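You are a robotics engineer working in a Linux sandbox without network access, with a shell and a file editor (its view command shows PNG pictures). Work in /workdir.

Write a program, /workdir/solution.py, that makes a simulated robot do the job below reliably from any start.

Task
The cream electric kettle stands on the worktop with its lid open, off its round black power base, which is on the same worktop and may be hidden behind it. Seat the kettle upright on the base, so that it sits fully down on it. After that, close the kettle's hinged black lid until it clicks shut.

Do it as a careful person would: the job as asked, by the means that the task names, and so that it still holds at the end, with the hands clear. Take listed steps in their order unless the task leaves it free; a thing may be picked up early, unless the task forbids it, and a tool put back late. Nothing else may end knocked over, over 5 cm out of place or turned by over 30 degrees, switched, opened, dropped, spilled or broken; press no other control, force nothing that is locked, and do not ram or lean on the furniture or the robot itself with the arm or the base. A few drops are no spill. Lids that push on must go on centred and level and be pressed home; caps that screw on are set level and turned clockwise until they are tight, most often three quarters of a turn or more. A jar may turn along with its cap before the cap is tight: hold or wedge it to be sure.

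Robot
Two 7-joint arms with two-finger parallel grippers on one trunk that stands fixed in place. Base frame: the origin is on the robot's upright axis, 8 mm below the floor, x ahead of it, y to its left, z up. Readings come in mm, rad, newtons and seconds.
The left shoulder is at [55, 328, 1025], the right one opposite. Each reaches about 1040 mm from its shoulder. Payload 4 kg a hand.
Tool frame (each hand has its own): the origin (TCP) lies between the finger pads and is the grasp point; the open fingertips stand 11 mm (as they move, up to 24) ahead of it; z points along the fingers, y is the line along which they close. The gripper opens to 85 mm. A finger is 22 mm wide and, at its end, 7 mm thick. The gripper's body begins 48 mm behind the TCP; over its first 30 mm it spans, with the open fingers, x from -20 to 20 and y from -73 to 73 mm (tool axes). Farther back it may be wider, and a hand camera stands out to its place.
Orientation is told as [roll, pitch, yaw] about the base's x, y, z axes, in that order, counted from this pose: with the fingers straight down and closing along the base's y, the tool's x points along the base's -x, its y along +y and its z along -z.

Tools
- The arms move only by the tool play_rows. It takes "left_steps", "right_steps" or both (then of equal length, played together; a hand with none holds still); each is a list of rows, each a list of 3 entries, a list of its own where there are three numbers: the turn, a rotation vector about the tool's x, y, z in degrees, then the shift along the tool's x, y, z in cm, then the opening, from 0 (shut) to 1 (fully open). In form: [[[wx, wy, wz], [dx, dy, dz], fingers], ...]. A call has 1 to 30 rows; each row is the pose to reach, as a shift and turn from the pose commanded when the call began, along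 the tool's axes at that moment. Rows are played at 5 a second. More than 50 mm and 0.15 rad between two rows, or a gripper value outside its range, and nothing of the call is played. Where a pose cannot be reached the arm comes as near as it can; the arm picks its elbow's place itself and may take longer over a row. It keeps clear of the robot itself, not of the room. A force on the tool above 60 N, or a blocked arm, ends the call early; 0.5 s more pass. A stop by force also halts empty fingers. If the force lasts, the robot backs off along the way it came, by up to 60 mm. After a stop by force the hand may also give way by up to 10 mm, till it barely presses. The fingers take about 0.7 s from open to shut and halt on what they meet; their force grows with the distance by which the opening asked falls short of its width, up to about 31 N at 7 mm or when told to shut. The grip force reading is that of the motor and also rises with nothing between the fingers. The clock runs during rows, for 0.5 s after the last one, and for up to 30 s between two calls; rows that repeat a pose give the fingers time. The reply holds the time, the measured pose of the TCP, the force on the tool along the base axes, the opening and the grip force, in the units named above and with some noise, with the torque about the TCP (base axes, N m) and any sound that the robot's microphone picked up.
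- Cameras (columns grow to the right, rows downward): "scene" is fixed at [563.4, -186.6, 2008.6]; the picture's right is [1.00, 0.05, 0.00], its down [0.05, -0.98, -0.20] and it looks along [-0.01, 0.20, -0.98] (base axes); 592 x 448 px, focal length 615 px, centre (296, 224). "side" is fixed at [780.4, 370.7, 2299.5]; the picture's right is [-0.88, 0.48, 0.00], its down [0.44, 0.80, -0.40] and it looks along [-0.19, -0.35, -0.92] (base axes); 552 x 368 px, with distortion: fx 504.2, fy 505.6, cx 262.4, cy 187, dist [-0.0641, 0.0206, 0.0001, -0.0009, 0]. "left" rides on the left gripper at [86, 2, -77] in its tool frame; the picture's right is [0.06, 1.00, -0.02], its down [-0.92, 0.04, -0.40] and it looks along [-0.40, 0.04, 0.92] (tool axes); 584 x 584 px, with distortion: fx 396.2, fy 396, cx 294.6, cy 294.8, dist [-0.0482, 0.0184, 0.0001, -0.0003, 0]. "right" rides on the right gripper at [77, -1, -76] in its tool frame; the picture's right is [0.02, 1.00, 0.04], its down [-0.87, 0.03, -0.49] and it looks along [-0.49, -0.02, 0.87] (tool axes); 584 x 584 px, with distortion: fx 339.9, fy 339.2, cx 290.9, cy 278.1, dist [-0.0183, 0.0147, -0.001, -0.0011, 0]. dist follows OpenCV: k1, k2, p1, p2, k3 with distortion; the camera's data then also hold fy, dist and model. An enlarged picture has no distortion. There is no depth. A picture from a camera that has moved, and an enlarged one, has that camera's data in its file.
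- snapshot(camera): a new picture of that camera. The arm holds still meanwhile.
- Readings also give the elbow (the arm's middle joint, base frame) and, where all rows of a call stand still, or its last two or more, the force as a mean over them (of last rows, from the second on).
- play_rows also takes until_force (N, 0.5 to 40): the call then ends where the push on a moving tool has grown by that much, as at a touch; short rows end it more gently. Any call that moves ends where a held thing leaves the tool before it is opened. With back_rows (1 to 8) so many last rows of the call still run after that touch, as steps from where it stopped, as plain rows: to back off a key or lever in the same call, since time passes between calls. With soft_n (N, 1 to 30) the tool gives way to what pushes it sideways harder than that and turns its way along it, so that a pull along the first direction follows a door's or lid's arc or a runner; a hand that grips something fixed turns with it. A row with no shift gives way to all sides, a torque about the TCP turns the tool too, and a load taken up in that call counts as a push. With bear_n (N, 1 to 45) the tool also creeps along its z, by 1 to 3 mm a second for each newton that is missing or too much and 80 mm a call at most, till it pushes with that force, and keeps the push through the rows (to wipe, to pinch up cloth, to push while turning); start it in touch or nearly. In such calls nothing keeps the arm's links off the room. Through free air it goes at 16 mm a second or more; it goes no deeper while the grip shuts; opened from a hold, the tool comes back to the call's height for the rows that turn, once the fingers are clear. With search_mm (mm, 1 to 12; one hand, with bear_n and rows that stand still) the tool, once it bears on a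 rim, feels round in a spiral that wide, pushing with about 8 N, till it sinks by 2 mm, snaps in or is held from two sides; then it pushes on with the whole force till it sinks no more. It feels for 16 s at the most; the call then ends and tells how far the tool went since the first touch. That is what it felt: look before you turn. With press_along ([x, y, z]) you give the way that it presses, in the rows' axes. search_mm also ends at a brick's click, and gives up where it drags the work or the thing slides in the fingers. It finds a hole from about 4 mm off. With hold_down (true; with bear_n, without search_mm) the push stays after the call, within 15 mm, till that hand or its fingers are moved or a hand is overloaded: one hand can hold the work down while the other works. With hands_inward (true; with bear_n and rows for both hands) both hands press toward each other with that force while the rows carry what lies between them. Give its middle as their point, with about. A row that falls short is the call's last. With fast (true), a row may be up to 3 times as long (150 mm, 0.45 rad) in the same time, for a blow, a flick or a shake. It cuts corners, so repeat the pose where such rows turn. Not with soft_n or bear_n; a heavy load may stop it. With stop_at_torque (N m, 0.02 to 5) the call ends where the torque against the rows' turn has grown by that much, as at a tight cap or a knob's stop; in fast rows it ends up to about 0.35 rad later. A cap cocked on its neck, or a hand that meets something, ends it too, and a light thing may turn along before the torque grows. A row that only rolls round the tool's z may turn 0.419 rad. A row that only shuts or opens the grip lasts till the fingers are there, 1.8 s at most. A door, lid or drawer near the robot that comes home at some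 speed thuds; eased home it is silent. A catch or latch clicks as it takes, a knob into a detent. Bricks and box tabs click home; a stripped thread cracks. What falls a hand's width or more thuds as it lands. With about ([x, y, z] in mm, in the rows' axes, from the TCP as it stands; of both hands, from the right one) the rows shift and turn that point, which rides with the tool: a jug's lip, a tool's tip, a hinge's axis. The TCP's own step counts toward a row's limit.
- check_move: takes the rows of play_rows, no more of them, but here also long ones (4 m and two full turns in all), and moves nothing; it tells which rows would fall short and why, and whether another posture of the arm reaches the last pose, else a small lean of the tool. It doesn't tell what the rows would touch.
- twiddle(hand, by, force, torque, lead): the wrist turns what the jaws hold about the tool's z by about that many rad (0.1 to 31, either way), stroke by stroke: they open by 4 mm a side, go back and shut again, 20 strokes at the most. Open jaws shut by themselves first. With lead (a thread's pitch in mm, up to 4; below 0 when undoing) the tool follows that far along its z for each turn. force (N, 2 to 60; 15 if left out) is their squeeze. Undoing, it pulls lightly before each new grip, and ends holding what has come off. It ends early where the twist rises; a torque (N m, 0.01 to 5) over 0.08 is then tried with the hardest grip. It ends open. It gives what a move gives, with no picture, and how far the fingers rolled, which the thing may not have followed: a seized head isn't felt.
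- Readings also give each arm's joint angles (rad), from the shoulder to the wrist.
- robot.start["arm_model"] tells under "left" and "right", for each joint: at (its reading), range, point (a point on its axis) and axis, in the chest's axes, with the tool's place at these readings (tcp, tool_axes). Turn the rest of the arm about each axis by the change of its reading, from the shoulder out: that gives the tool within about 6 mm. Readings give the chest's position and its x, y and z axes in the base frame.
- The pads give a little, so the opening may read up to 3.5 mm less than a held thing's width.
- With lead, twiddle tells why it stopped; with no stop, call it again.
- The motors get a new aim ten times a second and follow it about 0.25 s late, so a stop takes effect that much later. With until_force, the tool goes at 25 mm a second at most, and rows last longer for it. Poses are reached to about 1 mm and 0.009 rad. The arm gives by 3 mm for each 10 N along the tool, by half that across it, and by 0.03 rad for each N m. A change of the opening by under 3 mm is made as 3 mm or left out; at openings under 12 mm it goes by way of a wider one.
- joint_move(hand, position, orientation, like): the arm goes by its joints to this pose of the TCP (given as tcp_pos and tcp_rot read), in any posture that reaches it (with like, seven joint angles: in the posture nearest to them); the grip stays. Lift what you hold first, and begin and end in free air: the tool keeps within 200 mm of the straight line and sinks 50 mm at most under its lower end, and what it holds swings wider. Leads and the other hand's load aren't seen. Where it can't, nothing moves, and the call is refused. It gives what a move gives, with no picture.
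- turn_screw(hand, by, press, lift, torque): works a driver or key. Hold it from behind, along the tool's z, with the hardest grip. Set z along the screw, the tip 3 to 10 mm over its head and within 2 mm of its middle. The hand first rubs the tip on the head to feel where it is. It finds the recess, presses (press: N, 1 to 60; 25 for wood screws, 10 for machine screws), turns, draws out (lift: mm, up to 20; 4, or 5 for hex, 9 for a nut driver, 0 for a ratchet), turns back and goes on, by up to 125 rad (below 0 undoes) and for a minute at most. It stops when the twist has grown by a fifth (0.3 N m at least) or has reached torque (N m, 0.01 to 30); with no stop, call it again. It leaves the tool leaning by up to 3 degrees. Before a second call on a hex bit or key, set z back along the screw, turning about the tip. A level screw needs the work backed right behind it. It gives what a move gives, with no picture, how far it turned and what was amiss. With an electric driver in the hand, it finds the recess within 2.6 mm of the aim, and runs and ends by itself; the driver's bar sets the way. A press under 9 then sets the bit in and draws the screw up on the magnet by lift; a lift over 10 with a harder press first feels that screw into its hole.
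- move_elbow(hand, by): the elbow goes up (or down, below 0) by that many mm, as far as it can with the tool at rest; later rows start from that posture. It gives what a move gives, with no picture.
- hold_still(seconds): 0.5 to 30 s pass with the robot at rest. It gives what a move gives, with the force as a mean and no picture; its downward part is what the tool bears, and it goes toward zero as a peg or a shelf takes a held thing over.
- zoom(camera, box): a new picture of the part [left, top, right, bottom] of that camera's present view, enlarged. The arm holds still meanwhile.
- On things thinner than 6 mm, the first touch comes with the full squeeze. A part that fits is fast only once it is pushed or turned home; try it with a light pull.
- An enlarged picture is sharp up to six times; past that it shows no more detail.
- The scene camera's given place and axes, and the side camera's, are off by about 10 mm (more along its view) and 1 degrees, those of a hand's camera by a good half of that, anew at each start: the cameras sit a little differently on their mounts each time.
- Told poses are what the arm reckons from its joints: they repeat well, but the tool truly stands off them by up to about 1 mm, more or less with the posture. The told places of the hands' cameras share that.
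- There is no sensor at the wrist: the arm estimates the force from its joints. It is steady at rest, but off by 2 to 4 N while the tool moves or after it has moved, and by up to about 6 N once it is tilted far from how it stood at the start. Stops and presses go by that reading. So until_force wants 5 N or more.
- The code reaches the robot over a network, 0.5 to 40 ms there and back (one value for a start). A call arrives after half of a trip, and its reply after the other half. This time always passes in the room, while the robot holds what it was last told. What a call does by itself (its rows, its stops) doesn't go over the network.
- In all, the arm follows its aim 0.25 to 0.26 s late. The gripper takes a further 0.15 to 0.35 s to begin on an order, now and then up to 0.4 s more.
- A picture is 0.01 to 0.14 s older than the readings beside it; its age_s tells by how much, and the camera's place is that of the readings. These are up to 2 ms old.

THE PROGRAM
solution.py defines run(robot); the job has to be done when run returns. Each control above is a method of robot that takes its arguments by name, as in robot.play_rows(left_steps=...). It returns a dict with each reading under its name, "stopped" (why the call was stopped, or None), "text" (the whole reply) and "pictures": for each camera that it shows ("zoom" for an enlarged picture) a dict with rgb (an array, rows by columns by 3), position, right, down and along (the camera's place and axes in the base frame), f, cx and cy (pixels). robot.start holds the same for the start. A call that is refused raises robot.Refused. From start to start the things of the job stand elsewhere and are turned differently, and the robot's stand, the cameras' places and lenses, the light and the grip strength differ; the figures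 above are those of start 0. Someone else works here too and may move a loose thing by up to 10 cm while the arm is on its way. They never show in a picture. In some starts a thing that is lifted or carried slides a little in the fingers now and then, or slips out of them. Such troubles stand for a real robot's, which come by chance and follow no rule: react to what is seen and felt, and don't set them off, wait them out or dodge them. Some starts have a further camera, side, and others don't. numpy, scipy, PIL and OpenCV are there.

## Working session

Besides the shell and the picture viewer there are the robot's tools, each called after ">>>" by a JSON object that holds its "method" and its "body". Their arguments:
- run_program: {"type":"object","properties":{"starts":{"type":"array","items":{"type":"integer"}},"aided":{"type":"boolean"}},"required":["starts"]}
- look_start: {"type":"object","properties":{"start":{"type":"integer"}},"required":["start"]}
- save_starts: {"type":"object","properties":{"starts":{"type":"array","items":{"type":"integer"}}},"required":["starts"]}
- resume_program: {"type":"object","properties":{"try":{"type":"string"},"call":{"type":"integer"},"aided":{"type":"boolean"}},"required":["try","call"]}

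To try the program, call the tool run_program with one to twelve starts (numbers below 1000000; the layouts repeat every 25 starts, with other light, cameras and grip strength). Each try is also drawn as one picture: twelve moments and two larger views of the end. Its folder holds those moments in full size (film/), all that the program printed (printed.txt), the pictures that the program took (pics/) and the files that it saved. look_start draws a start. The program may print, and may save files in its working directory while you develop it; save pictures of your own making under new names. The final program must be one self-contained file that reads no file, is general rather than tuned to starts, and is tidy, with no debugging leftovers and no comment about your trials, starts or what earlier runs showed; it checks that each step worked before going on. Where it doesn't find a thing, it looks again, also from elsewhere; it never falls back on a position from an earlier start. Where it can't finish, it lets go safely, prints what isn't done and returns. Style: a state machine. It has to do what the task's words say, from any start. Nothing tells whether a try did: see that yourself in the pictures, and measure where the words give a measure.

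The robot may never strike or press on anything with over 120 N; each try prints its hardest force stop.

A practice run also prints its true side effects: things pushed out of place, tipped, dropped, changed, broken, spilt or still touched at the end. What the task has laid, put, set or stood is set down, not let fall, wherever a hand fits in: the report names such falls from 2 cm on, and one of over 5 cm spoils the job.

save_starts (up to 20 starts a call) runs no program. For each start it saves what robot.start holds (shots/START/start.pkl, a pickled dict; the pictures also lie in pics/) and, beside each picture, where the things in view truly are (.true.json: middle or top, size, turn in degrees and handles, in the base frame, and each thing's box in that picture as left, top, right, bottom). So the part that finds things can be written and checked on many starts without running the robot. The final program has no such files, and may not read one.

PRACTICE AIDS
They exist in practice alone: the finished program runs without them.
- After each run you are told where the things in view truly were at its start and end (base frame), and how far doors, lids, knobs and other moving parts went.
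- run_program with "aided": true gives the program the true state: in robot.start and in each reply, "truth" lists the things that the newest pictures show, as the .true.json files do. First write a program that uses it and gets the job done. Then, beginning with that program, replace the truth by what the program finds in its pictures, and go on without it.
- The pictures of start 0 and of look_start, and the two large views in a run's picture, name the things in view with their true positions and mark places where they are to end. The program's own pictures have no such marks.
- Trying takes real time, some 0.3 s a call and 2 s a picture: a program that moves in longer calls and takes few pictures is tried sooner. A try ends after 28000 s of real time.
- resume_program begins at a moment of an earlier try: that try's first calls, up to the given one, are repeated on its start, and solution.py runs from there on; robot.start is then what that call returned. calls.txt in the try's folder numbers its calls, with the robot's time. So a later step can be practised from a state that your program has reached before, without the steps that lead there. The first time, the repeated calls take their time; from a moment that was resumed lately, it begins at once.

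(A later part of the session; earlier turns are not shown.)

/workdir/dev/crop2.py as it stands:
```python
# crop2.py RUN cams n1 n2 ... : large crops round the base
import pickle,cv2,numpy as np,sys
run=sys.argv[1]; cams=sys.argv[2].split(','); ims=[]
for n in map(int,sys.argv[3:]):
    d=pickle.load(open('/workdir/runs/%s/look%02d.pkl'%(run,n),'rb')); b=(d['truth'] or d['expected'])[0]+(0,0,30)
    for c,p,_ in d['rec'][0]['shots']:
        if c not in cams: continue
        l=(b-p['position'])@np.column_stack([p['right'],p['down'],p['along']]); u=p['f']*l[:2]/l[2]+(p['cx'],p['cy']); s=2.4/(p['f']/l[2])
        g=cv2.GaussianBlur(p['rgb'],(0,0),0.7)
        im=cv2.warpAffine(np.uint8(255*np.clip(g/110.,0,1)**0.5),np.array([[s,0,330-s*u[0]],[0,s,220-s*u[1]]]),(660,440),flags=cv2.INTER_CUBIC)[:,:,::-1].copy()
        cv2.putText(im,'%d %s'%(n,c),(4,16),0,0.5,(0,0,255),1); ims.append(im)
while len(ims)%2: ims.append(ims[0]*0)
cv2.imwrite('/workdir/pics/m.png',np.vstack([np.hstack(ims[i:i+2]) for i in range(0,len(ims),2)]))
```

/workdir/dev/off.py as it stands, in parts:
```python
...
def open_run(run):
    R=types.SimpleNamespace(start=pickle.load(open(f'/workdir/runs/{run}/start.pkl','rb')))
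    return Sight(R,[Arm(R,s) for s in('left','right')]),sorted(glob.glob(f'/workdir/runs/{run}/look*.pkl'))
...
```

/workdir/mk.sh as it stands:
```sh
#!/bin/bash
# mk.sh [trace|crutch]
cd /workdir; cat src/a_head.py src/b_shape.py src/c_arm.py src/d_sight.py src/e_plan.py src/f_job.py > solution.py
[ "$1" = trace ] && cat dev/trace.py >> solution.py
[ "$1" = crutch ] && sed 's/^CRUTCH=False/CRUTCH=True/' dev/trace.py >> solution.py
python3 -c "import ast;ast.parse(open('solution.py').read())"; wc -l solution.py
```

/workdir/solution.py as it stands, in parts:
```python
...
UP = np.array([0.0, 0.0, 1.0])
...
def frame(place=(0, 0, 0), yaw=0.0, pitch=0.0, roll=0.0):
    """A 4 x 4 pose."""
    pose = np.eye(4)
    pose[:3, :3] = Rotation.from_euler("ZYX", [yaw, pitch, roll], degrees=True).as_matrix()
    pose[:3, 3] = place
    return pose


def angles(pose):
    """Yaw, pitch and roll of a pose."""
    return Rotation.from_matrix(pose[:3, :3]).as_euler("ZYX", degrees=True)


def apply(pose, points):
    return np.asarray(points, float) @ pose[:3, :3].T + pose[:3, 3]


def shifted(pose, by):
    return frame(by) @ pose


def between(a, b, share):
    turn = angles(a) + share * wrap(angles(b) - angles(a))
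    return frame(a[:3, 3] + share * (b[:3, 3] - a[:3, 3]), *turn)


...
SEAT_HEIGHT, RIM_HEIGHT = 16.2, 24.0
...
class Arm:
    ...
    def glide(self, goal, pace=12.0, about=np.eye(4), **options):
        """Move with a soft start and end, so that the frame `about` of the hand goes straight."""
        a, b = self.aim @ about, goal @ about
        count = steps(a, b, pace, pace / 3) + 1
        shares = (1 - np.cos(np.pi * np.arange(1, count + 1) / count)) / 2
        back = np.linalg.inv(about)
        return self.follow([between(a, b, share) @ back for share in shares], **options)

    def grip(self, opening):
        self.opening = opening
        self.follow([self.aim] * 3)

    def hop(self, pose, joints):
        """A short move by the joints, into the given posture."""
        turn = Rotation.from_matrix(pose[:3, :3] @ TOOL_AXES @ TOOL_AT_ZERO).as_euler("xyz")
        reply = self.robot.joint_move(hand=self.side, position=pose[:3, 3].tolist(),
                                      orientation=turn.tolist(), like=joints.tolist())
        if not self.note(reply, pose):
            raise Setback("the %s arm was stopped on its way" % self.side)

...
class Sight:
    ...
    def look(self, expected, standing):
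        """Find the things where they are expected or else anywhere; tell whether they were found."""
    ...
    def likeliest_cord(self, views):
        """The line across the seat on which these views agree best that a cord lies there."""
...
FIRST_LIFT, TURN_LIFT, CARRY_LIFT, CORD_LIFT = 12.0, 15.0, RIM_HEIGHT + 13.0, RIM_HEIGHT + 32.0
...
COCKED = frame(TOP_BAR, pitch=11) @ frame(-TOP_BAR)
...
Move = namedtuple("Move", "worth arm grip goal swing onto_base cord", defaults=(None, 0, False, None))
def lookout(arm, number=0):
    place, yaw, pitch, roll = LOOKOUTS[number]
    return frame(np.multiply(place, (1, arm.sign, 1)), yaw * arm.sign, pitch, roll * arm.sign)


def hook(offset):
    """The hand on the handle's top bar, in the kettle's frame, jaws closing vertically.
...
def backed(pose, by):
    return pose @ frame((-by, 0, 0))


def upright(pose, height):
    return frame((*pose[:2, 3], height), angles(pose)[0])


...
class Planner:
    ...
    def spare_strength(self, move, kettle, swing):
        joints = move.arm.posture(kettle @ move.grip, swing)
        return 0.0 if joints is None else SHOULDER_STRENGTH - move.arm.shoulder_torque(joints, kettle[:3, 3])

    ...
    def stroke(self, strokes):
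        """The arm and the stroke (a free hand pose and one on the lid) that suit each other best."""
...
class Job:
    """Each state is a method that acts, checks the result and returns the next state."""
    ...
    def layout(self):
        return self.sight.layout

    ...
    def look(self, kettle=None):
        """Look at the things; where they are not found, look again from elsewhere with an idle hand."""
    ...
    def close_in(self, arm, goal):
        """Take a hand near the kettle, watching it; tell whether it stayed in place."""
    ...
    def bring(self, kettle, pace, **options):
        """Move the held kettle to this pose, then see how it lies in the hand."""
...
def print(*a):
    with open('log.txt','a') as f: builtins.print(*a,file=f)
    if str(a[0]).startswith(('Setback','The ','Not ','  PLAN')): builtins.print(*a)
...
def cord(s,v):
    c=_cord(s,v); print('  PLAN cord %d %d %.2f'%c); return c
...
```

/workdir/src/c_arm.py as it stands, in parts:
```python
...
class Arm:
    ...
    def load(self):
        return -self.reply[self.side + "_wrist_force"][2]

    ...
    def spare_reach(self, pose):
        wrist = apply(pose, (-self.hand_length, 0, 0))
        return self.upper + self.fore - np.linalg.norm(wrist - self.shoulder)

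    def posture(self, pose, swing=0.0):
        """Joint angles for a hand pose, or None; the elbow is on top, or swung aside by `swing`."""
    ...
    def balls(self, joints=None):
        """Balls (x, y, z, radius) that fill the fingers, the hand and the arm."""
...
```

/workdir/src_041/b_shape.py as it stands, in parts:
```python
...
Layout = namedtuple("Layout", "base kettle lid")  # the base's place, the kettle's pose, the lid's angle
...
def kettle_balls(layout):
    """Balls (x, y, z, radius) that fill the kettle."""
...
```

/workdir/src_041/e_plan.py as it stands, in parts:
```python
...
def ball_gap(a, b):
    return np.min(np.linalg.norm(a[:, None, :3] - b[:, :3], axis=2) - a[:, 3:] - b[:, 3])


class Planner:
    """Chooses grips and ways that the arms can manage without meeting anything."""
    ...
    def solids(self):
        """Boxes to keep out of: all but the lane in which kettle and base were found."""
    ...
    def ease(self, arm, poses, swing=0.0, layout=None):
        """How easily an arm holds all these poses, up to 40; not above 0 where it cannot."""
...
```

View /workdir/pics/m.png

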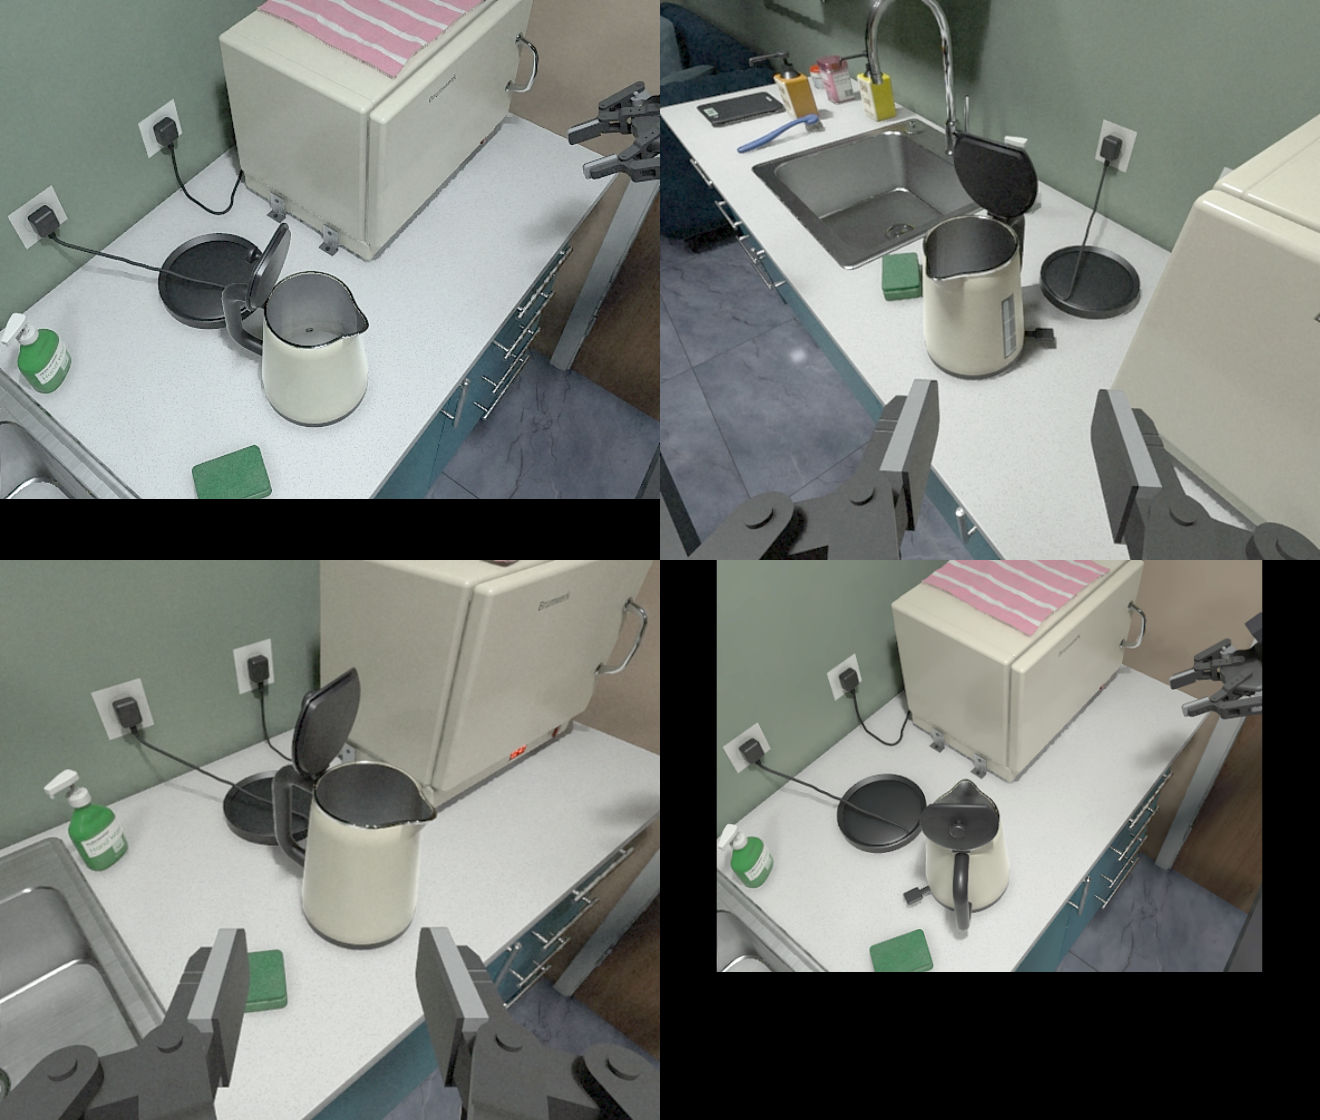

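```bash
cd /workdir && cat > dev/exp11.py <<'EOF'

_carry=Job.carry
def carry(s):
    if s.move.cord and not hasattr(s,'did'):
        s.did=True; print('SLACKEN')
        yaw=angles(s.move.goal)[0]; along=apply(frame(yaw=s.move.cord.bearing-90),(1,0,0)); along*=np.sign(along[0])
        target=s.layout.base+42*along
        start=frame(s.layout.base-185*along+12*UP,yaw)
        for k in (3,2,1):
            here=upright(s.layout.kettle,start[2,3]); s.bring(between(here,start,1/k),12)
        for _ in range(6):
            way=(target-s.layout.base)*(1,1,0)
            if way@along<3: break
            s.bring(frame(s.layout.base+(min(way@along,22)-168)*along+12*UP,yaw),4,until_force=16)
        s.bring(frame(s.layout.base-185*along+12*UP,yaw),6)
        s.bring(frame(s.layout.base-185*along+CARRY_LIFT*UP,yaw),6)
        s.sight.cord=s.sight.likeliest_cord(s.sight.last_views)
        s.sight.cord=s.move.cord
    return _carry(s)
Job.carry=carry
EOF
./mk.sh trace && cat dev/exp11.py >> solution.py
```

```text
1369 solution.py
```

>>> {"method": "run_program", "body": {"starts": [15], "aided": true}}

```text
start 15: the program ran to its end; ended at 619 s after 370 calls; force stops 0; side effects: none; picture: runs/049_start15/film.png
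truly, at the start (base frame, mm): kettle middle [684.0, 9.0, 1003.0], turned 13.0 degrees; kettle base top [896.0, -47.0, 922.0], turned 179.0 degrees; kettle lid middle [705.0, 14.0, 1162.0], turned to 82.0 degrees (shut 0.0, open 82.0); towel warmer door middle [685.0, -426.0, 1104.0], turned to 0.0 degrees (shut 0.0, open 110.0); sponge middle [652.0, 196.0, 922.0]
truly, at the end (base frame, mm): kettle middle [640.0, 24.0, 1003.0], turned 123.0 degrees; kettle base top [881.0, -14.0, 922.0], turned 166.0 degrees; kettle lid middle [628.0, 42.0, 1162.0], turned to 81.8 degrees (shut 0.0, open 82.0); towel warmer door middle [685.0, -426.0, 1104.0], turned to 0.0 degrees (shut 0.0, open 110.0); sponge middle [652.0, 196.0, 922.0]; dish cloth middle [841.0, -436.0, 1246.0], its own corners [[717.0, -291.0, 1247.0], [697.0, -551.0, 1247.0], [958.0, -575.0, 1246.0], [979.0, -315.0, 1248.0]], 100% lying open
truly, parts that move: kettle lid turns from 0 (shut) to 82 (open) degrees: 82 at the start, 81.8 to 82 on the way, 81.8 at the end; towel warmer door turns from 0 (shut) to 110 (open) degrees: 0 at the start, 0 to 0 on the way, 0 at the end; kettle switch turns from 0 (shut) to 14 (open) degrees: -0 at the start, -0 to -0 on the way, 0 at the end; soap dispenser pump slides from 0 (shut) to 12 (open) mm: -0 at the start, -0 to -0 on the way, -0 at the end
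  PLAN cord 116 24 0.63
  PLAN 17.1 left offset 94 from [654.1   2.6 904.9] 13 to [654.8  -1.6 904.9] 90 swing 0 2.6s
  PLAN 35.9 right offset 70 from [655.8  -1.8 905.2] 90 to [897.2 -45.8 921.1] 123 swing -30 2.3s
Setback in carry: the kettle slid too far in the hand
  PLAN cord 116 24 0.67
  PLAN 35.9 right offset 70 from [678.3  -4.6 905.4] 111 to [900.3 -43.9 921.1] 123 swing -30 2.3s
Setback in clear_cord: the cord lies across the seat and does not give way
  PLAN cord 104 24 0.67
Not done: the kettle is not seated on its base.
Not done: the lid has not clicked shut.
```

```bash
cd /workdir && cat > dev/lg.sh <<'EOF'
#!/bin/bash
# lg.sh RUN FROM N
awk "/$2/{p=1} /TIP_LID|RECOVER/{if(p)exit} p" /workdir/runs/$1/log.txt | sed -E 's/\[\([0-9, ()]*\]//; s/ERR base [^k]*ket \[[^]]*\] yaw [-0-9.]+//; s/True x1 +[0-9.]+s//; s/lid [0-9./]+//; s/(w [0-9.]+) [0-9.]+ \[[^]]*\]/\1/' | cut -c1-150 | head -$3
EOF
chmod +x dev/lg.sh; dev/lg.sh 049_start15 SLACKEN 24
```

```text
SLACKEN
    play right 245.4 [659.5, 39.2, 1095.6] F [1.1, 3.4, -6.7] w 28.3    
  look 18   lean 1.3/2  byaw 89.0 [896. -47.] off [-218.2   -6.1   14.4]
    play right 247.6 [668.4, -8.7, 1095.2] F [1.6, 2.4, -7.5] w 27.9    
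  look 19   lean 0.9/1  byaw 89.0 [896. -47.] off [-191.4  -47.6   13. ]
    play right 249.8 [677.0, -54.2, 1094.2] F [1.8, 1.4, -8.9] w 27.6    
  look 20   lean 0.8/1  byaw 89.0 [896. -47.] off [-166.   -83.8   11.8]
    play right 253.4 [712.7, -36.7, 1097.1] F [-2.4, 0.8, -6.1] w 26.4    
  look 21   lean 6.5/6  byaw 89.0 [899. -45.] off [-144.7  -83.8   19.1]
    play right 256.2 [717.4, -33.5, 1096.3] F [0.2, 0.4, -6.3] w 26.0    
  look 22   lean 2.4/2  byaw 89.0 [899. -45.] off [-150.7  -74.3   12.8]
    play right 259.3 [717.7, -33.0, 1095.5] F [-0.3, 0.4, -4.6] w 25.6    
  look 23   lean 1.6/1  byaw 89.0 [899. -45.] off [-153.   -68.4    9.2]
    play right 262.8 [720.0, -33.0, 1096.5] F [-0.7, 1.6, -6.1] w 25.6    
  look 24   lean 1.7/1  byaw 89.0 [899. -45.] off [-152.6  -69.     9.6]
Setback in carry: the kettle slid too far in the hand
```

```bash
cd /workdir && cat > dev/exp12.py <<'EOF'

_decide=Job.decide
def decide(s):
    if s.sight.cord and not hasattr(s,'did'):
        s.did=True; print('SLACKEN'); c=s.sight.cord
        F=frame(s.layout.base,c.bearing-90); side=c.distance+15
        x=-np.sqrt(90**2-side**2)
        arm,(start,end)=s.planner.stroke([[F@frame((x+d,side,z),yaw,pitch)@frame((-24,0,0)) for d,z in ((-22,60),(42,12))] for yaw in range(-30,46,15) for pitch in (30,45)])
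        arm.grip(0); s.close_in(arm,start)
        arm.glide(shifted(start,-48*UP),6,until_force=12)
        arm.glide(end,4,until_force=20)
        arm.glide(start); s.look()
        return s.recover
    return _decide(s)
Job.decide=decide
EOF
./mk.sh trace && cat dev/exp12.py >> solution.py
```

```text
1369 solution.py
```

>>> {"method": "run_program", "body": {"starts": [15], "aided": true}}

```text
start 15: the program ran to its end; ended at 531 s after 279 calls; force stops 0; side effects: none; picture: runs/050_start15/film.png
truly, at the start (base frame, mm): kettle middle [684.0, 9.0, 1003.0], turned 13.0 degrees; kettle base top [896.0, -47.0, 922.0], turned 179.0 degrees; kettle lid middle [705.0, 14.0, 1162.0], turned to 82.0 degrees (shut 0.0, open 82.0); towel warmer door middle [685.0, -426.0, 1104.0], turned to 0.0 degrees (shut 0.0, open 110.0); sponge middle [652.0, 196.0, 922.0]
truly, at the end (base frame, mm): kettle middle [639.0, 26.0, 1003.0], turned 123.0 degrees; kettle base top [879.0, -13.0, 922.0], turned 165.0 degrees; kettle lid middle [626.0, 44.0, 1162.0], turned to 81.8 degrees (shut 0.0, open 82.0); towel warmer door middle [685.0, -426.0, 1104.0], turned to 0.0 degrees (shut 0.0, open 110.0); sponge middle [652.0, 196.0, 922.0]; dish cloth middle [841.0, -436.0, 1246.0], its own corners [[717.0, -291.0, 1247.0], [697.0, -551.0, 1247.0], [958.0, -575.0, 1246.0], [979.0, -315.0, 1248.0]], 100% lying open
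truly, parts that move: kettle lid turns from 0 (shut) to 82 (open) degrees: 82 at the start, 81.8 to 82 on the way, 81.8 at the end; towel warmer door turns from 0 (shut) to 110 (open) degrees: 0 at the start, 0 to 0 on the way, 0 at the end; kettle switch turns from 0 (shut) to 14 (open) degrees: -0 at the start, -0 to -0 on the way, 0 at the end; soap dispenser pump slides from 0 (shut) to 12 (open) mm: -0 at the start, -0 to -0 on the way, -0 at the end
  PLAN cord 116 24 0.63
Setback in decide: the lid is out of reach
  PLAN cord 116 24 0.65
  PLAN 17.1 left offset 94 from [654.1   2.7 905. ] 13 to [654.9  -1.8 905. ] 90 swing 0 2.0s
  PLAN 35.9 right offset 70 from [655.4  -2.  905.4] 90 to [897.1 -45.7 921.3] 123 swing -30 1.8s
Setback in clear_cord: the cord lies across the seat and does not give way
  PLAN cord 104 24 0.67
Not done: the kettle is not seated on its base.
Not done: the lid has not clicked shut.
```

```bash
cd /workdir && export OMP_NUM_THREADS=1 && cat > dev/t_push.py <<'EOF'
exec(open('/workdir/dev/off.py').read()); exec(open('/workdir/src/e_plan.py').read())
S,_=open_run('050_start15'); S.learnt[0]=905
S.first=Layout(np.array([896.,-47,905]),frame((654,2,905),13),82)
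for a in S.arms: a.reply=dict(a.reply); a.reply[a.side+'_grip_width']=0
P=Planner(S.arms,S)
for name,L in (('start',S.first),('turned',S.first._replace(kettle=frame((654,2,905),90)))):
  S.layout=L; F=frame(L.base,26)
  for side in (0,39):
    x=-np.sqrt(90**2-side**2)
    for arm in S.arms:
        print(name,side,arm.side)
        for pitch in (20,30,45,60):
            row=[]
            for yaw in range(-90,46,15):
                best=max((min(P.ease(arm,[F@frame((x-22,side,12),yaw,pitch,roll)@frame((-24,0,0))],layout=L),P.ease(arm,[F@frame((x+42,side,12),yaw,pitch,roll)@frame((-24,0,0))],layout=L)),roll) for roll in (0,-45,45,-90,90))
                row.append('%4d/%3d'%best if best[0]>0 else '    .   ')
            if any('/' in r for r in row): print('   ',pitch,' '.join(row))
EOF
python3 dev/t_push.py
```

```text
start 0 left
start 0 right
start 39 left
start 39 right
turned 0 left
turned 0 right
turned 39 left
turned 39 right
```

```bash
cd /workdir && export OMP_NUM_THREADS=1 && cat >> dev/t_push.py <<'EOF'
EOF
python3 - <<'EOF'
src=open('/workdir/dev/t_push.py').read().split('for name,L')[0]; exec(src)
for name,L in (('start',S.first),('turned',S.first._replace(kettle=frame((654,2,905),90)))):
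  S.layout=L; F=frame(L.base,26); print(name)
  for arm,yaws in ((S.arms[1],(-15,0,15,30)),(S.arms[0],(-90,-75,-60))):
    for pitch in (30,45,60):
      for yaw in yaws:
        p=F@frame((-100,0,12),yaw,pitch)@frame((-24,0,0)); j=arm.posture(p)
        if j is None: print(arm.side,pitch,yaw,'none',round(arm.spare_reach(p))); continue
        b=arm.balls(j); g=[round(np.min(np.linalg.norm(b[:,:3]-np.clip(b[:,:3],lo,hi),axis=1)-b[:,3])) for lo,hi in P.solids()]
        print(arm.side,pitch,yaw,'reach',round(arm.spare_reach(p)),'solids',g,'kettle',round(ball_gap(b,kettle_balls(L))),j)
  break
EOF
```

```text
start
right 30 -15 reach 230 solids [-25, 25, 14, 195, 195] kettle -4 [ 0.4  0.8  0.   1.7 -0.4 -0.4  0.3]
right 30 0 reach 228 solids [-25, 25, -49, 198, 193] kettle 13 [ 0.2  0.8 -0.   1.7  0.6 -0.4 -0.4]
right 30 15 reach 197 solids [-25, 25, -56, 201, 190] kettle 32 [ 0.1  0.8  0.   1.5  1.3 -0.6 -0.9]
right 30 30 reach 143 solids [-10, 25, -58, 203, 186] kettle 52 [-0.   0.9 -0.   1.3  1.7 -0.8 -1.1]
right 45 -15 reach 166 solids [12, 28, 5, 187, 186] kettle 2 [ 0.4  0.8 -0.   1.4 -2.6 -0.2  2.5]
right 45 0 reach 165 solids [12, 28, -55, 190, 184] kettle 20 [ 0.2  0.8 -0.   1.4  2.5 -0.2 -2.4]
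right 45 15 reach 142 solids [12, 28, -58, 192, 182] kettle 34 [ 0.1  0.8 -0.   1.3  2.2 -0.5 -1.9]
right 45 30 reach 101 solids [19, 28, -58, 194, 179] kettle 50 [ 0.1  0.9 -0.   1.1  2.3 -0.8 -1.7]
right 60 -15 none 87
right 60 0 none 86
right 60 15 reach 72 solids [40, 30, -58, 161, 155] kettle 36 [ 0.2  0.9 -0.   0.9  2.8 -0.9 -2.5]
right 60 30 reach 46 solids [42, 30, -58, 159, 159] kettle 48 [ 0.2  1.  -0.   0.8  2.7 -1.1 -2.2]
left 30 -90 reach 98 solids [8, 25, 101, 96, 175] kettle -36 [ 0.3  1.   0.   1.   1.8 -0.7 -1.4]
left 30 -75 reach 145 solids [-24, 25, 99, 124, 189] kettle -64 [ 0.3  0.9  0.   1.3  1.4 -0.4 -1.2]
left 30 -60 reach 168 solids [-25, 25, 94, 143, 192] kettle -97 [ 0.5  0.9  0.   1.4  0.5 -0.2 -0.5]
left 45 -90 reach 53 solids [29, 28, 93, 101, 169] kettle -36 [ 0.3  1.1  0.   0.7  2.4 -0.9 -2. ]
left 45 -75 reach 89 solids [14, 28, 90, 128, 181] kettle -64 [ 0.4  1.   0.   1.   2.5 -0.6 -2.2]
left 45 -60 reach 106 solids [12, 28, 87, 142, 183] kettle -97 [ 0.5  0.9  0.   1.1  2.9 -0.4 -2.9]
left 60 -90 none -7
left 60 -75 reach 16 solids [40, 30, 63, 132, 157] kettle -64 [ 0.4  1.2  0.   0.3  2.9 -1.2 -2.7]
left 60 -60 none 27
```

```bash
cd /workdir && cat >> dev/exp12.py <<'EOF'
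_solids=Planner.solids
def solids(s):
    S=_solids(s)
    if len(S)>1: S[2]=(S[2][0],(np.inf,-268,S[2][1][2]))
    return S
Planner.solids=solids
EOF
export OMP_NUM_THREADS=1; python3 - <<'EOF'
src=open('/workdir/dev/t_push.py').read(); a,b=src.split('for name,L'); exec(a)
exec('_solids'+open('/workdir/dev/exp12.py').read().split('_solids',1)[1]); exec('for name,L'+b)
import json,glob
for f in glob.glob('/workdir/shots/15/pics/*.true.json')[:1]: print(open(f).read()[:1500])
d=pickle.load(open('/workdir/runs/050_start15/start.pkl','rb'))
for x in d['truth']: print({k:x[k] for k in x if k in('name','centre','size','yaw')})
EOF
```

```text
start 0 left
start 0 right
    45     .        .        .        .        .        .      21/  0     .        .        .   
start 39 left
start 39 right
turned 0 left
turned 0 right
    45     .        .        .        .        .        .      21/  0     .        .        .   
turned 39 left
turned 39 right
{"time_s": 0.0, "things": [{"name": "kettle", "centre": [684.0, 9.0, 1003.0], "size": [219.0, 156.0, 196.0], "yaw": 13.0, "tilt": 0, "foot_top_z": [905.0, 1101.0], "handles": [[775.0, 30.0, 1018.0]], "box": [254, 207, 355, 292]}, {"name": "kettle base", "top": [896.0, -47.0, 922.0], "size": [20.0, 20.0], "yaw": 179.0}, {"name": "kettle lid", "centre": [705.0, 14.0, 1162.0], "handles": [[726.0, 19.0, 1181.0]], "moves": "turns", "axis": [-0.23, 0.97, 0.0], "pivot": [713.0, 16.0, 1104.0], "now": 82.0, "shut_open": [0.0, 82.0], "box": [307, 204, 336, 266]}, {"name": "towel warmer door", "centre": [685.0, -426.0, 1104.0], "handles": [[620.0, -596.0, 1105.0]], "moves": "turns", "axis": [0.0, 0.0, -1.0], "pivot": [684.0, -216.0, 1075.0], "now": 0.0, "shut_open": [0.0, 110.0], "box": [194, 338, 251, 386]}, {"name": "sponge", "centre": [652.0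, 196.0, 922.0], "corners": [[653.0, 249.0, 922.0], [602.0, 176.0, 908.0], [651.0, 142.0, 922.0], [702.0, 215.0, 934.0]], "top_z": 937.0, "box": [313, 172, 359, 208]}]}
{'name': 'kettle', 'centre': [684.0, 9.0, 1003.0], 'size': [219.0, 156.0, 196.0], 'yaw': 13.0}
{'name': 'kettle base', 'size': [20.0, 20.0], 'yaw': 179.0}
{'name': 'kettle lid', 'centre': [705.0, 14.0, 1162.0]}
{'name': 'towel warmer door', 'centre': [685.0, -426.0, 1104.0]}
{'name': 'sponge', 'centre': [652.0, 196.0, 922.0]}
```

```bash
cd /workdir && cat > dev/exp13.py <<'EOF'

_clear=Job.clear_cord
def clear_cord(s):
    if not hasattr(s,'did'):
        s.did=True; print('SLACKEN'); c=s.move.cord; L,R=s.arms
        along=apply(frame(yaw=c.bearing-90),(1,0,0))
        prop=frame(apply(frame(s.layout.base,c.bearing+70),(90,0,13)),-45,28,-40)@frame((-20,0,0))
        L.grip(0)
        a=L.aim; g=backed(shifted(prop,-22*along),90)
        for k in (0.25,0.5,0.75,1):
            p=between(a,g,k); L.hop(p,L.posture(p))
        L.glide(shifted(prop,-22*along),8,until_force=10); s.look()
        for d in (15,38):
            L.glide(shifted(prop,d*along),4,until_force=20); s.look()
        L.glide(shifted(prop,10*along),8); L.glide(g,8); s.look()
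        for k in (0.75,0.5,0.25,0):
            p=between(a,g,k); L.hop(p,L.posture(p))
        s.look()
        s.move=s.move._replace(goal=frame(s.layout.base+SEAT_HEIGHT*UP,angles(s.move.goal)[0]),swing=-60)
        return s.carry
    return _clear(s)
Job.clear_cord=clear_cord
EOF
./mk.sh trace && cat dev/exp13.py >> solution.py; export OMP_NUM_THREADS=1; python3 - <<'EOF'
src=open('/workdir/dev/t_push.py').read().split('for name,L')[0]; exec(src)
L=S.first._replace(kettle=frame((925,-104,942),123)); S.layout=L; arm=S.arms[0]; R=S.arms[1]
Rb=R.balls(R.posture(L.kettle@COCKED@hook(70),-30)); along=apply(frame(yaw=26),(1,0,0))
prop=frame(apply(frame(L.base,186),(90,0,13)),-45,28,-40)@frame((-20,0,0)); g=backed(shifted(prop,-22*along),90)
for p in [between(lookout(arm),g,k) for k in (.25,.5,.75,1)]+[shifted(prop,d*along) for d in (-22,15,38)]:
    j=arm.posture(p); b=arm.balls(j); gg=[round(np.min(np.linalg.norm(b[:,:3]-np.clip(b[:,:3],lo,hi),axis=1)-b[:,3])) for lo,hi in P.solids()]
    print('reach',round(arm.spare_reach(p)),'solids',gg,'kettle',round(ball_gap(b,kettle_balls(L))),'other',round(ball_gap(b,Rb)),j)
for d in (0,20,40):
  for yaw in (114,123,132):
    k=frame(L.base+d*along+16*UP,yaw); m=Move(1,R,COCKED@hook(70)); print(d,yaw,round(R.spare_reach(k@m.grip)),[(sw,round(P.spare_strength(m,k,sw),1),round(P.ease(R,[k@m.grip],sw))) for sw in (-30,-45,-60,30,45)])
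EOF
```

```text
1369 solution.py
reach 352 solids [239, 299, 386, 367, 479] kettle 384 other 231 [-0.3 -0.1  0.   2.1  1.8 -1.  -1.5]
reach 353 solids [165, 225, 310, 281, 407] kettle 277 other 138 [-0.   0.1  0.   2.1  1.5 -0.7 -1.4]
reach 316 solids [85, 145, 243, 211, 331] kettle 182 other 55 [ 0.2  0.4 -0.   1.9  1.2 -0.6 -1.3]
reach 248 solids [9, 64, 176, 125, 250] kettle 105 other 14 [ 0.3  0.7  0.   1.7  1.  -0.5 -1.4]
reach 184 solids [-21, 21, 120, 100, 194] kettle 31 other 6 [ 0.3  0.9  0.   1.4  1.1 -0.4 -1.5]
reach 158 solids [-21, 21, 136, 65, 161] kettle 7 other 5 [ 0.3  0.9  0.   1.3  1.2 -0.4 -1.7]
reach 141 solids [-13, 21, 146, 44, 140] kettle 1 other 2 [ 0.3  1.  -0.   1.2  1.4 -0.5 -1.8]
0 114 136 [(-30, np.float64(2.3), 40), (-45, np.float64(3.6), 40), (-60, np.float64(4.6), 40), (30, np.float64(-0.3), 40), (45, np.float64(0.0), 26)]
0 123 169 [(-30, np.float64(3.2), 40), (-45, np.float64(4.5), 40), (-60, np.float64(5.5), 40), (30, np.float64(1.2), 40), (45, np.float64(1.7), 40)]
0 132 190 [(-30, np.float64(3.4), 40), (-45, np.float64(4.7), 40), (-60, np.float64(5.6), 40), (30, np.float64(2.4), 40), (45, np.float64(3.2), 40)]
20 114 116 [(-30, np.float64(1.1), 40), (-45, np.float64(2.2), 40), (-60, np.float64(3.2), 40), (30, np.float64(-1.3), 40), (45, np.float64(-1.1), 22)]
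20 123 149 [(-30, np.float64(1.9), 40), (-45, np.float64(3.2), 40), (-60, np.float64(4.1), 40), (30, np.float64(0.1), 40), (45, np.float64(0.6), 40)]
20 132 170 [(-30, np.float64(2.3), 40), (-45, np.float64(3.5), 40), (-60, np.float64(4.4), 40), (30, np.float64(1.3), 40), (45, np.float64(2.1), 39)]
40 114 96 [(-30, np.float64(-0.2), 40), (-45, np.float64(0.8), 40), (-60, np.float64(1.7), 35), (30, np.float64(-2.3), 40), (45, np.float64(-2.2), 17)]
40 123 129 [(-30, np.float64(0.7), 40), (-45, np.float64(1.9), 40), (-60, np.float64(2.8), 40), (30, np.float64(-1.0), 40), (45, np.float64(-0.6), 40)]
40 132 150 [(-30, np.float64(1.1), 40), (-45, np.float64(2.2), 40), (-60, np.float64(3.1), 40), (30, np.float64(0.2), 40), (45, np.float64(0.9), 23)]
```

```bash
cd /workdir && sed -i 's/swing=-60/swing=-45/' dev/exp13.py && ./mk.sh trace && cat dev/exp13.py >> solution.py
```

```text
1369 solution.py
```

>>> {"method": "run_program", "body": {"starts": [15], "aided": true}}

```text
start 15: the program ran to its end; ended at 460 s after 284 calls; force stops 0; side effects: none; picture: runs/051_start15/film.png
truly, at the start (base frame, mm): kettle middle [684.0, 9.0, 1003.0], turned 13.0 degrees; kettle base top [896.0, -47.0, 922.0], turned 179.0 degrees; kettle lid middle [705.0, 14.0, 1162.0], turned to 82.0 degrees (shut 0.0, open 82.0); towel warmer door middle [685.0, -426.0, 1104.0], turned to 0.0 degrees (shut 0.0, open 110.0); sponge middle [652.0, 196.0, 922.0]
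truly, at the end (base frame, mm): kettle middle [676.0, 20.0, 1003.0], turned 123.0 degrees; kettle base top [916.0, -35.0, 922.0], turned 165.0 degrees; kettle lid middle [664.0, 38.0, 1162.0], turned to 81.7 degrees (shut 0.0, open 82.0); towel warmer door middle [685.0, -426.0, 1104.0], turned to 0.0 degrees (shut 0.0, open 110.0); sponge middle [652.0, 196.0, 922.0]; dish cloth middle [841.0, -436.0, 1246.0], its own corners [[717.0, -291.0, 1247.0], [697.0, -551.0, 1247.0], [958.0, -575.0, 1246.0], [979.0, -315.0, 1248.0]], 100% lying open
truly, parts that move: kettle lid turns from 0 (shut) to 82 (open) degrees: 82 at the start, 81.7 to 82 on the way, 81.7 at the end; towel warmer door turns from 0 (shut) to 110 (open) degrees: 0 at the start, 0 to 0 on the way, 0 at the end; kettle switch turns from 0 (shut) to 14 (open) degrees: -0 at the start, -0 to -0 on the way, 0 at the end; soap dispenser pump slides from 0 (shut) to 12 (open) mm: -0 at the start, -0 to -0 on the way, -0 at the end; top right counter drawer slides from 0 (shut) to 475 (open) mm: 0 at the start, 0 to 0 on the way, 0 at the end
  PLAN cord 116 24 0.63
  PLAN 17.1 left offset 94 from [654.2   2.8 904.9] 13 to [654.9  -1.8 904.9] 90 swing 0 2.0s
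  PLAN 35.9 right offset 70 from [655.5  -3.1 905.4] 90 to [897.2 -45.6 921.2] 123 swing -30 1.8s
Setback in clear_cord: the cord lies across the seat and does not give way
  PLAN cord 96 18 0.68
Not done: the kettle is not seated on its base.
Not done: the lid has not clicked shut.
```

```bash
cd /workdir && dev/lg.sh 051_start15 SLACKEN 50 | grep -v "play right\|CARRY"; python3 dev/crop2.py 051_start15 scene,left 25 30
```

```text
SLACKEN
    play left 257.3 [430.2, 270.3, 1289.7] F [0.5, 3.4, -1.6] w 0.0    
    play left 269.3 [774.8, -51.4, 927.5] F [2.8, 2.7, -0.1] w 0.0    
  look 23   lean 0.6/1  byaw 89.0 [896. -47.] off [ 30.6 -58.7  36.4]
    play left 272.5 [807.6, -35.1, 927.4] F [-0.3, 0.7, -2.0] w 0.0    
  look 24 True x2  6.0s  lean 0.6/1  byaw 84.0 [921. -42.] off [  5.2 -62.4  36.7]
    play left 281.2 [828.7, -26.2, 927.9] F [-0.4, 1.8, -1.8] w 0.0    
  look 25   lean 0.8/1  byaw 75.0 [942. -48.] off [-15.4 -57.2  36.7]
    play left 284.0 [803.7, -38.3, 927.5] F [1.1, 1.7, -2.3] w 0.0    
    play left 287.3 [718.9, 3.6, 969.5] F [1.3, 3.2, -0.3] w 0.0    
  look 26   lean 0.8/1  byaw 74.0 [937. -52.] off [ -9.9 -53.2  37. ]
  look 27   lean 0.8/1  byaw 74.0 [937. -52.] off [-10.1 -52.9  37. ]
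  look 28   lean 0.4/1  byaw 74.0 [937. -52.] off [ 28.  -57.7  37.2]
CLEAR_CORD
  look 29   lean 3.5/4  byaw 74.0 [937. -52.] off [ 28.3 -57.   26.9]
  look 30   lean 6.1/7  byaw 75.0 [934. -50.] off [ 28.5 -53.4  29.9]
  look 31   lean 4.1/5  byaw 76.0 [927. -44.] off [ 28.2 -49.1  28.1]
  look 32   lean 4.0/5  byaw 75.0 [919. -33.] off [ 28.4 -48.5  27.5]
  look 33   lean 0.2/1  byaw 75.0 [916. -35.] off [ 48.  -73.1  35.9]
Setback in clear_cord: the cord lies across the seat and does not give way
```

View /workdir/pics/m.png

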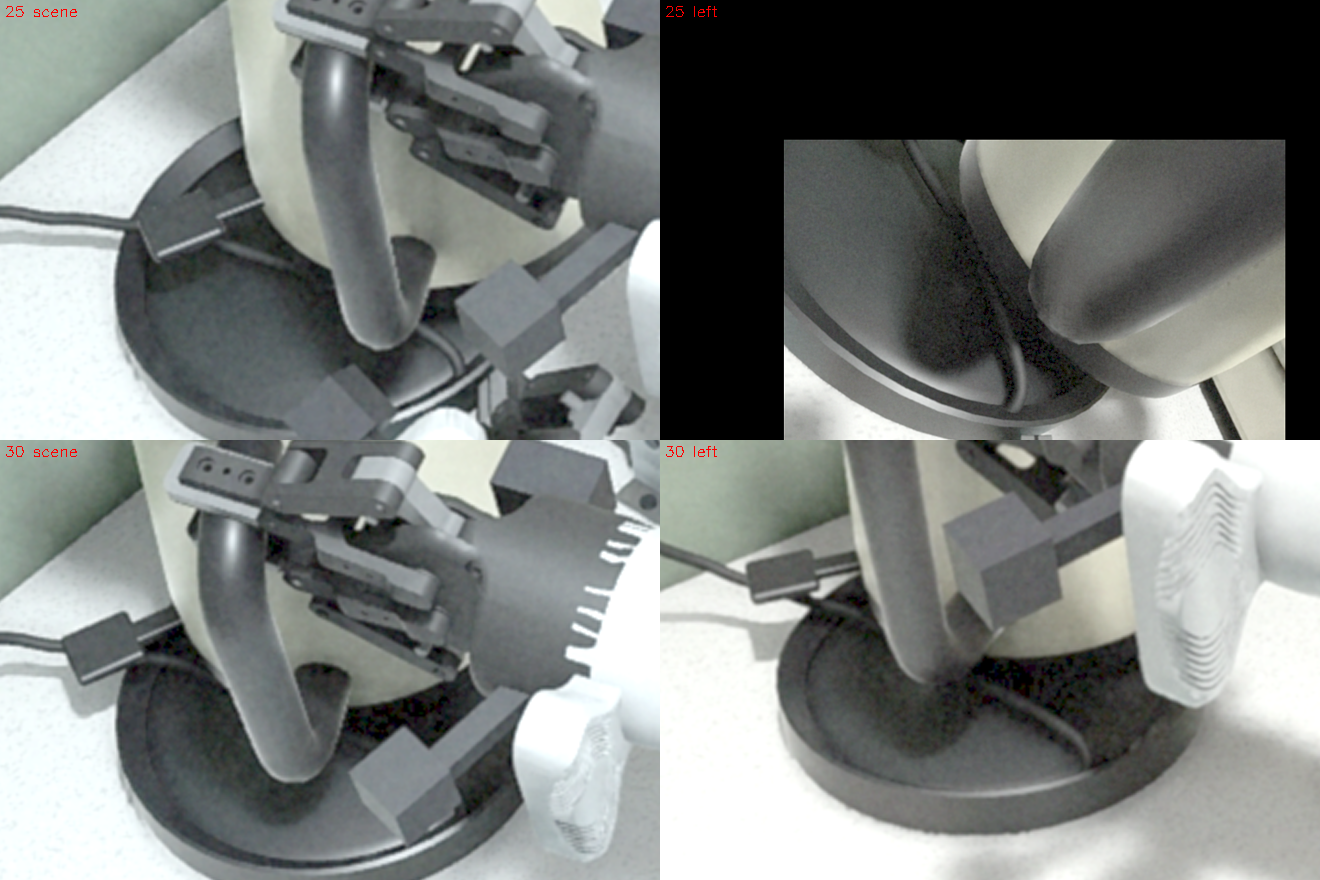

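```bash
cd /workdir && ./mk.sh && cp solution.py dev/solution_052.py && diff dev/solution_041.py solution.py; awk 'length>120' solution.py | wc -l; grep -n "open(\|pickle\|truth\|time\." solution.py; python3 -m pyflakes solution.py 2>&1 | head
```

```text
1301 solution.py
220c220
<         self.aim = self.pose
---
>         self.aim, self.swung = self.pose, 0
346c346
<         goal = self.posture(self.aim, angle)
---
>         goal, self.swung = self.posture(self.aim, angle), angle
351a352,356
>     def brace(self):
>         """Renew the elbow's swing, which the arm lets creep back as it moves."""
>         if self.swung:
>             self.swing(self.swung)
> 
581c586,587
<                 line = view.outline(self.shapes, guess, (KETTLE, LID), 10.0)
---
>                 line = view.outline(self.shapes, guess, (BASE, KETTLE, LID), 10.0)
>                 line = chosen(line, self.shapes.owner[line.piece] != BASE)
586a593,599
>     def guesses(self, views, expected):
>         """Layouts near the expected one; in a hand the kettle may have swung about its handle's top bar."""
>         yield self.jiggle(views, expected)
>         yield expected
>         for yaw in (18, -18):
>             yield self.jiggle(views, expected._replace(kettle=expected.kettle @ frame(TOP_BAR, yaw) @ frame(-TOP_BAR)))
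> 
657a671
>         self.correct(views, self.learnt)
665,666c679,681
<             if views and self.settle(views, self.jiggle(views, expected), standing):
<                 return True
---
>             for guess in self.guesses(views, expected) if views else ():
>                 if self.settle(views, guess, standing):
>                     return True
674d688
<             self.correct(views, self.learnt)
1006a1021
>         arm.brace()
1043a1059
>             arm.brace()
1190c1206
<             if np.hypot(*off) < 5.0:
---
>             if np.hypot(*off) < 5.0 + 0.2 * np.linalg.norm(self.dragged):
1201,1204c1217,1224
<         self.bring(shifted(self.move.goal, -1.5 * UP), 4, until_force=20)
<         off = self.layout.kettle[:3, 3] - self.layout.base - SEAT_HEIGHT * UP
<         if not self.move.onto_base or (np.hypot(*off[:2]) < 6.0 and off[2] < 3.0):
<             return self.release
---
>         goal = shifted(self.move.goal, -1.5 * UP)
>         for _ in range(2):
>             self.bring(goal, 4, until_force=20)
>             off = self.layout.kettle[:3, 3] - self.layout.base - SEAT_HEIGHT * UP
>             if not self.move.onto_base or self.seated or (np.hypot(*off[:2]) < 6.0 and off[2] < 3.0):
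>                 return self.release
>             # With its foot pushed aside, the kettle hangs askew till the hand has followed it.
>             goal = upright(self.layout.kettle, goal[2, 3])
0
python3.13: No module named pyflakes
```

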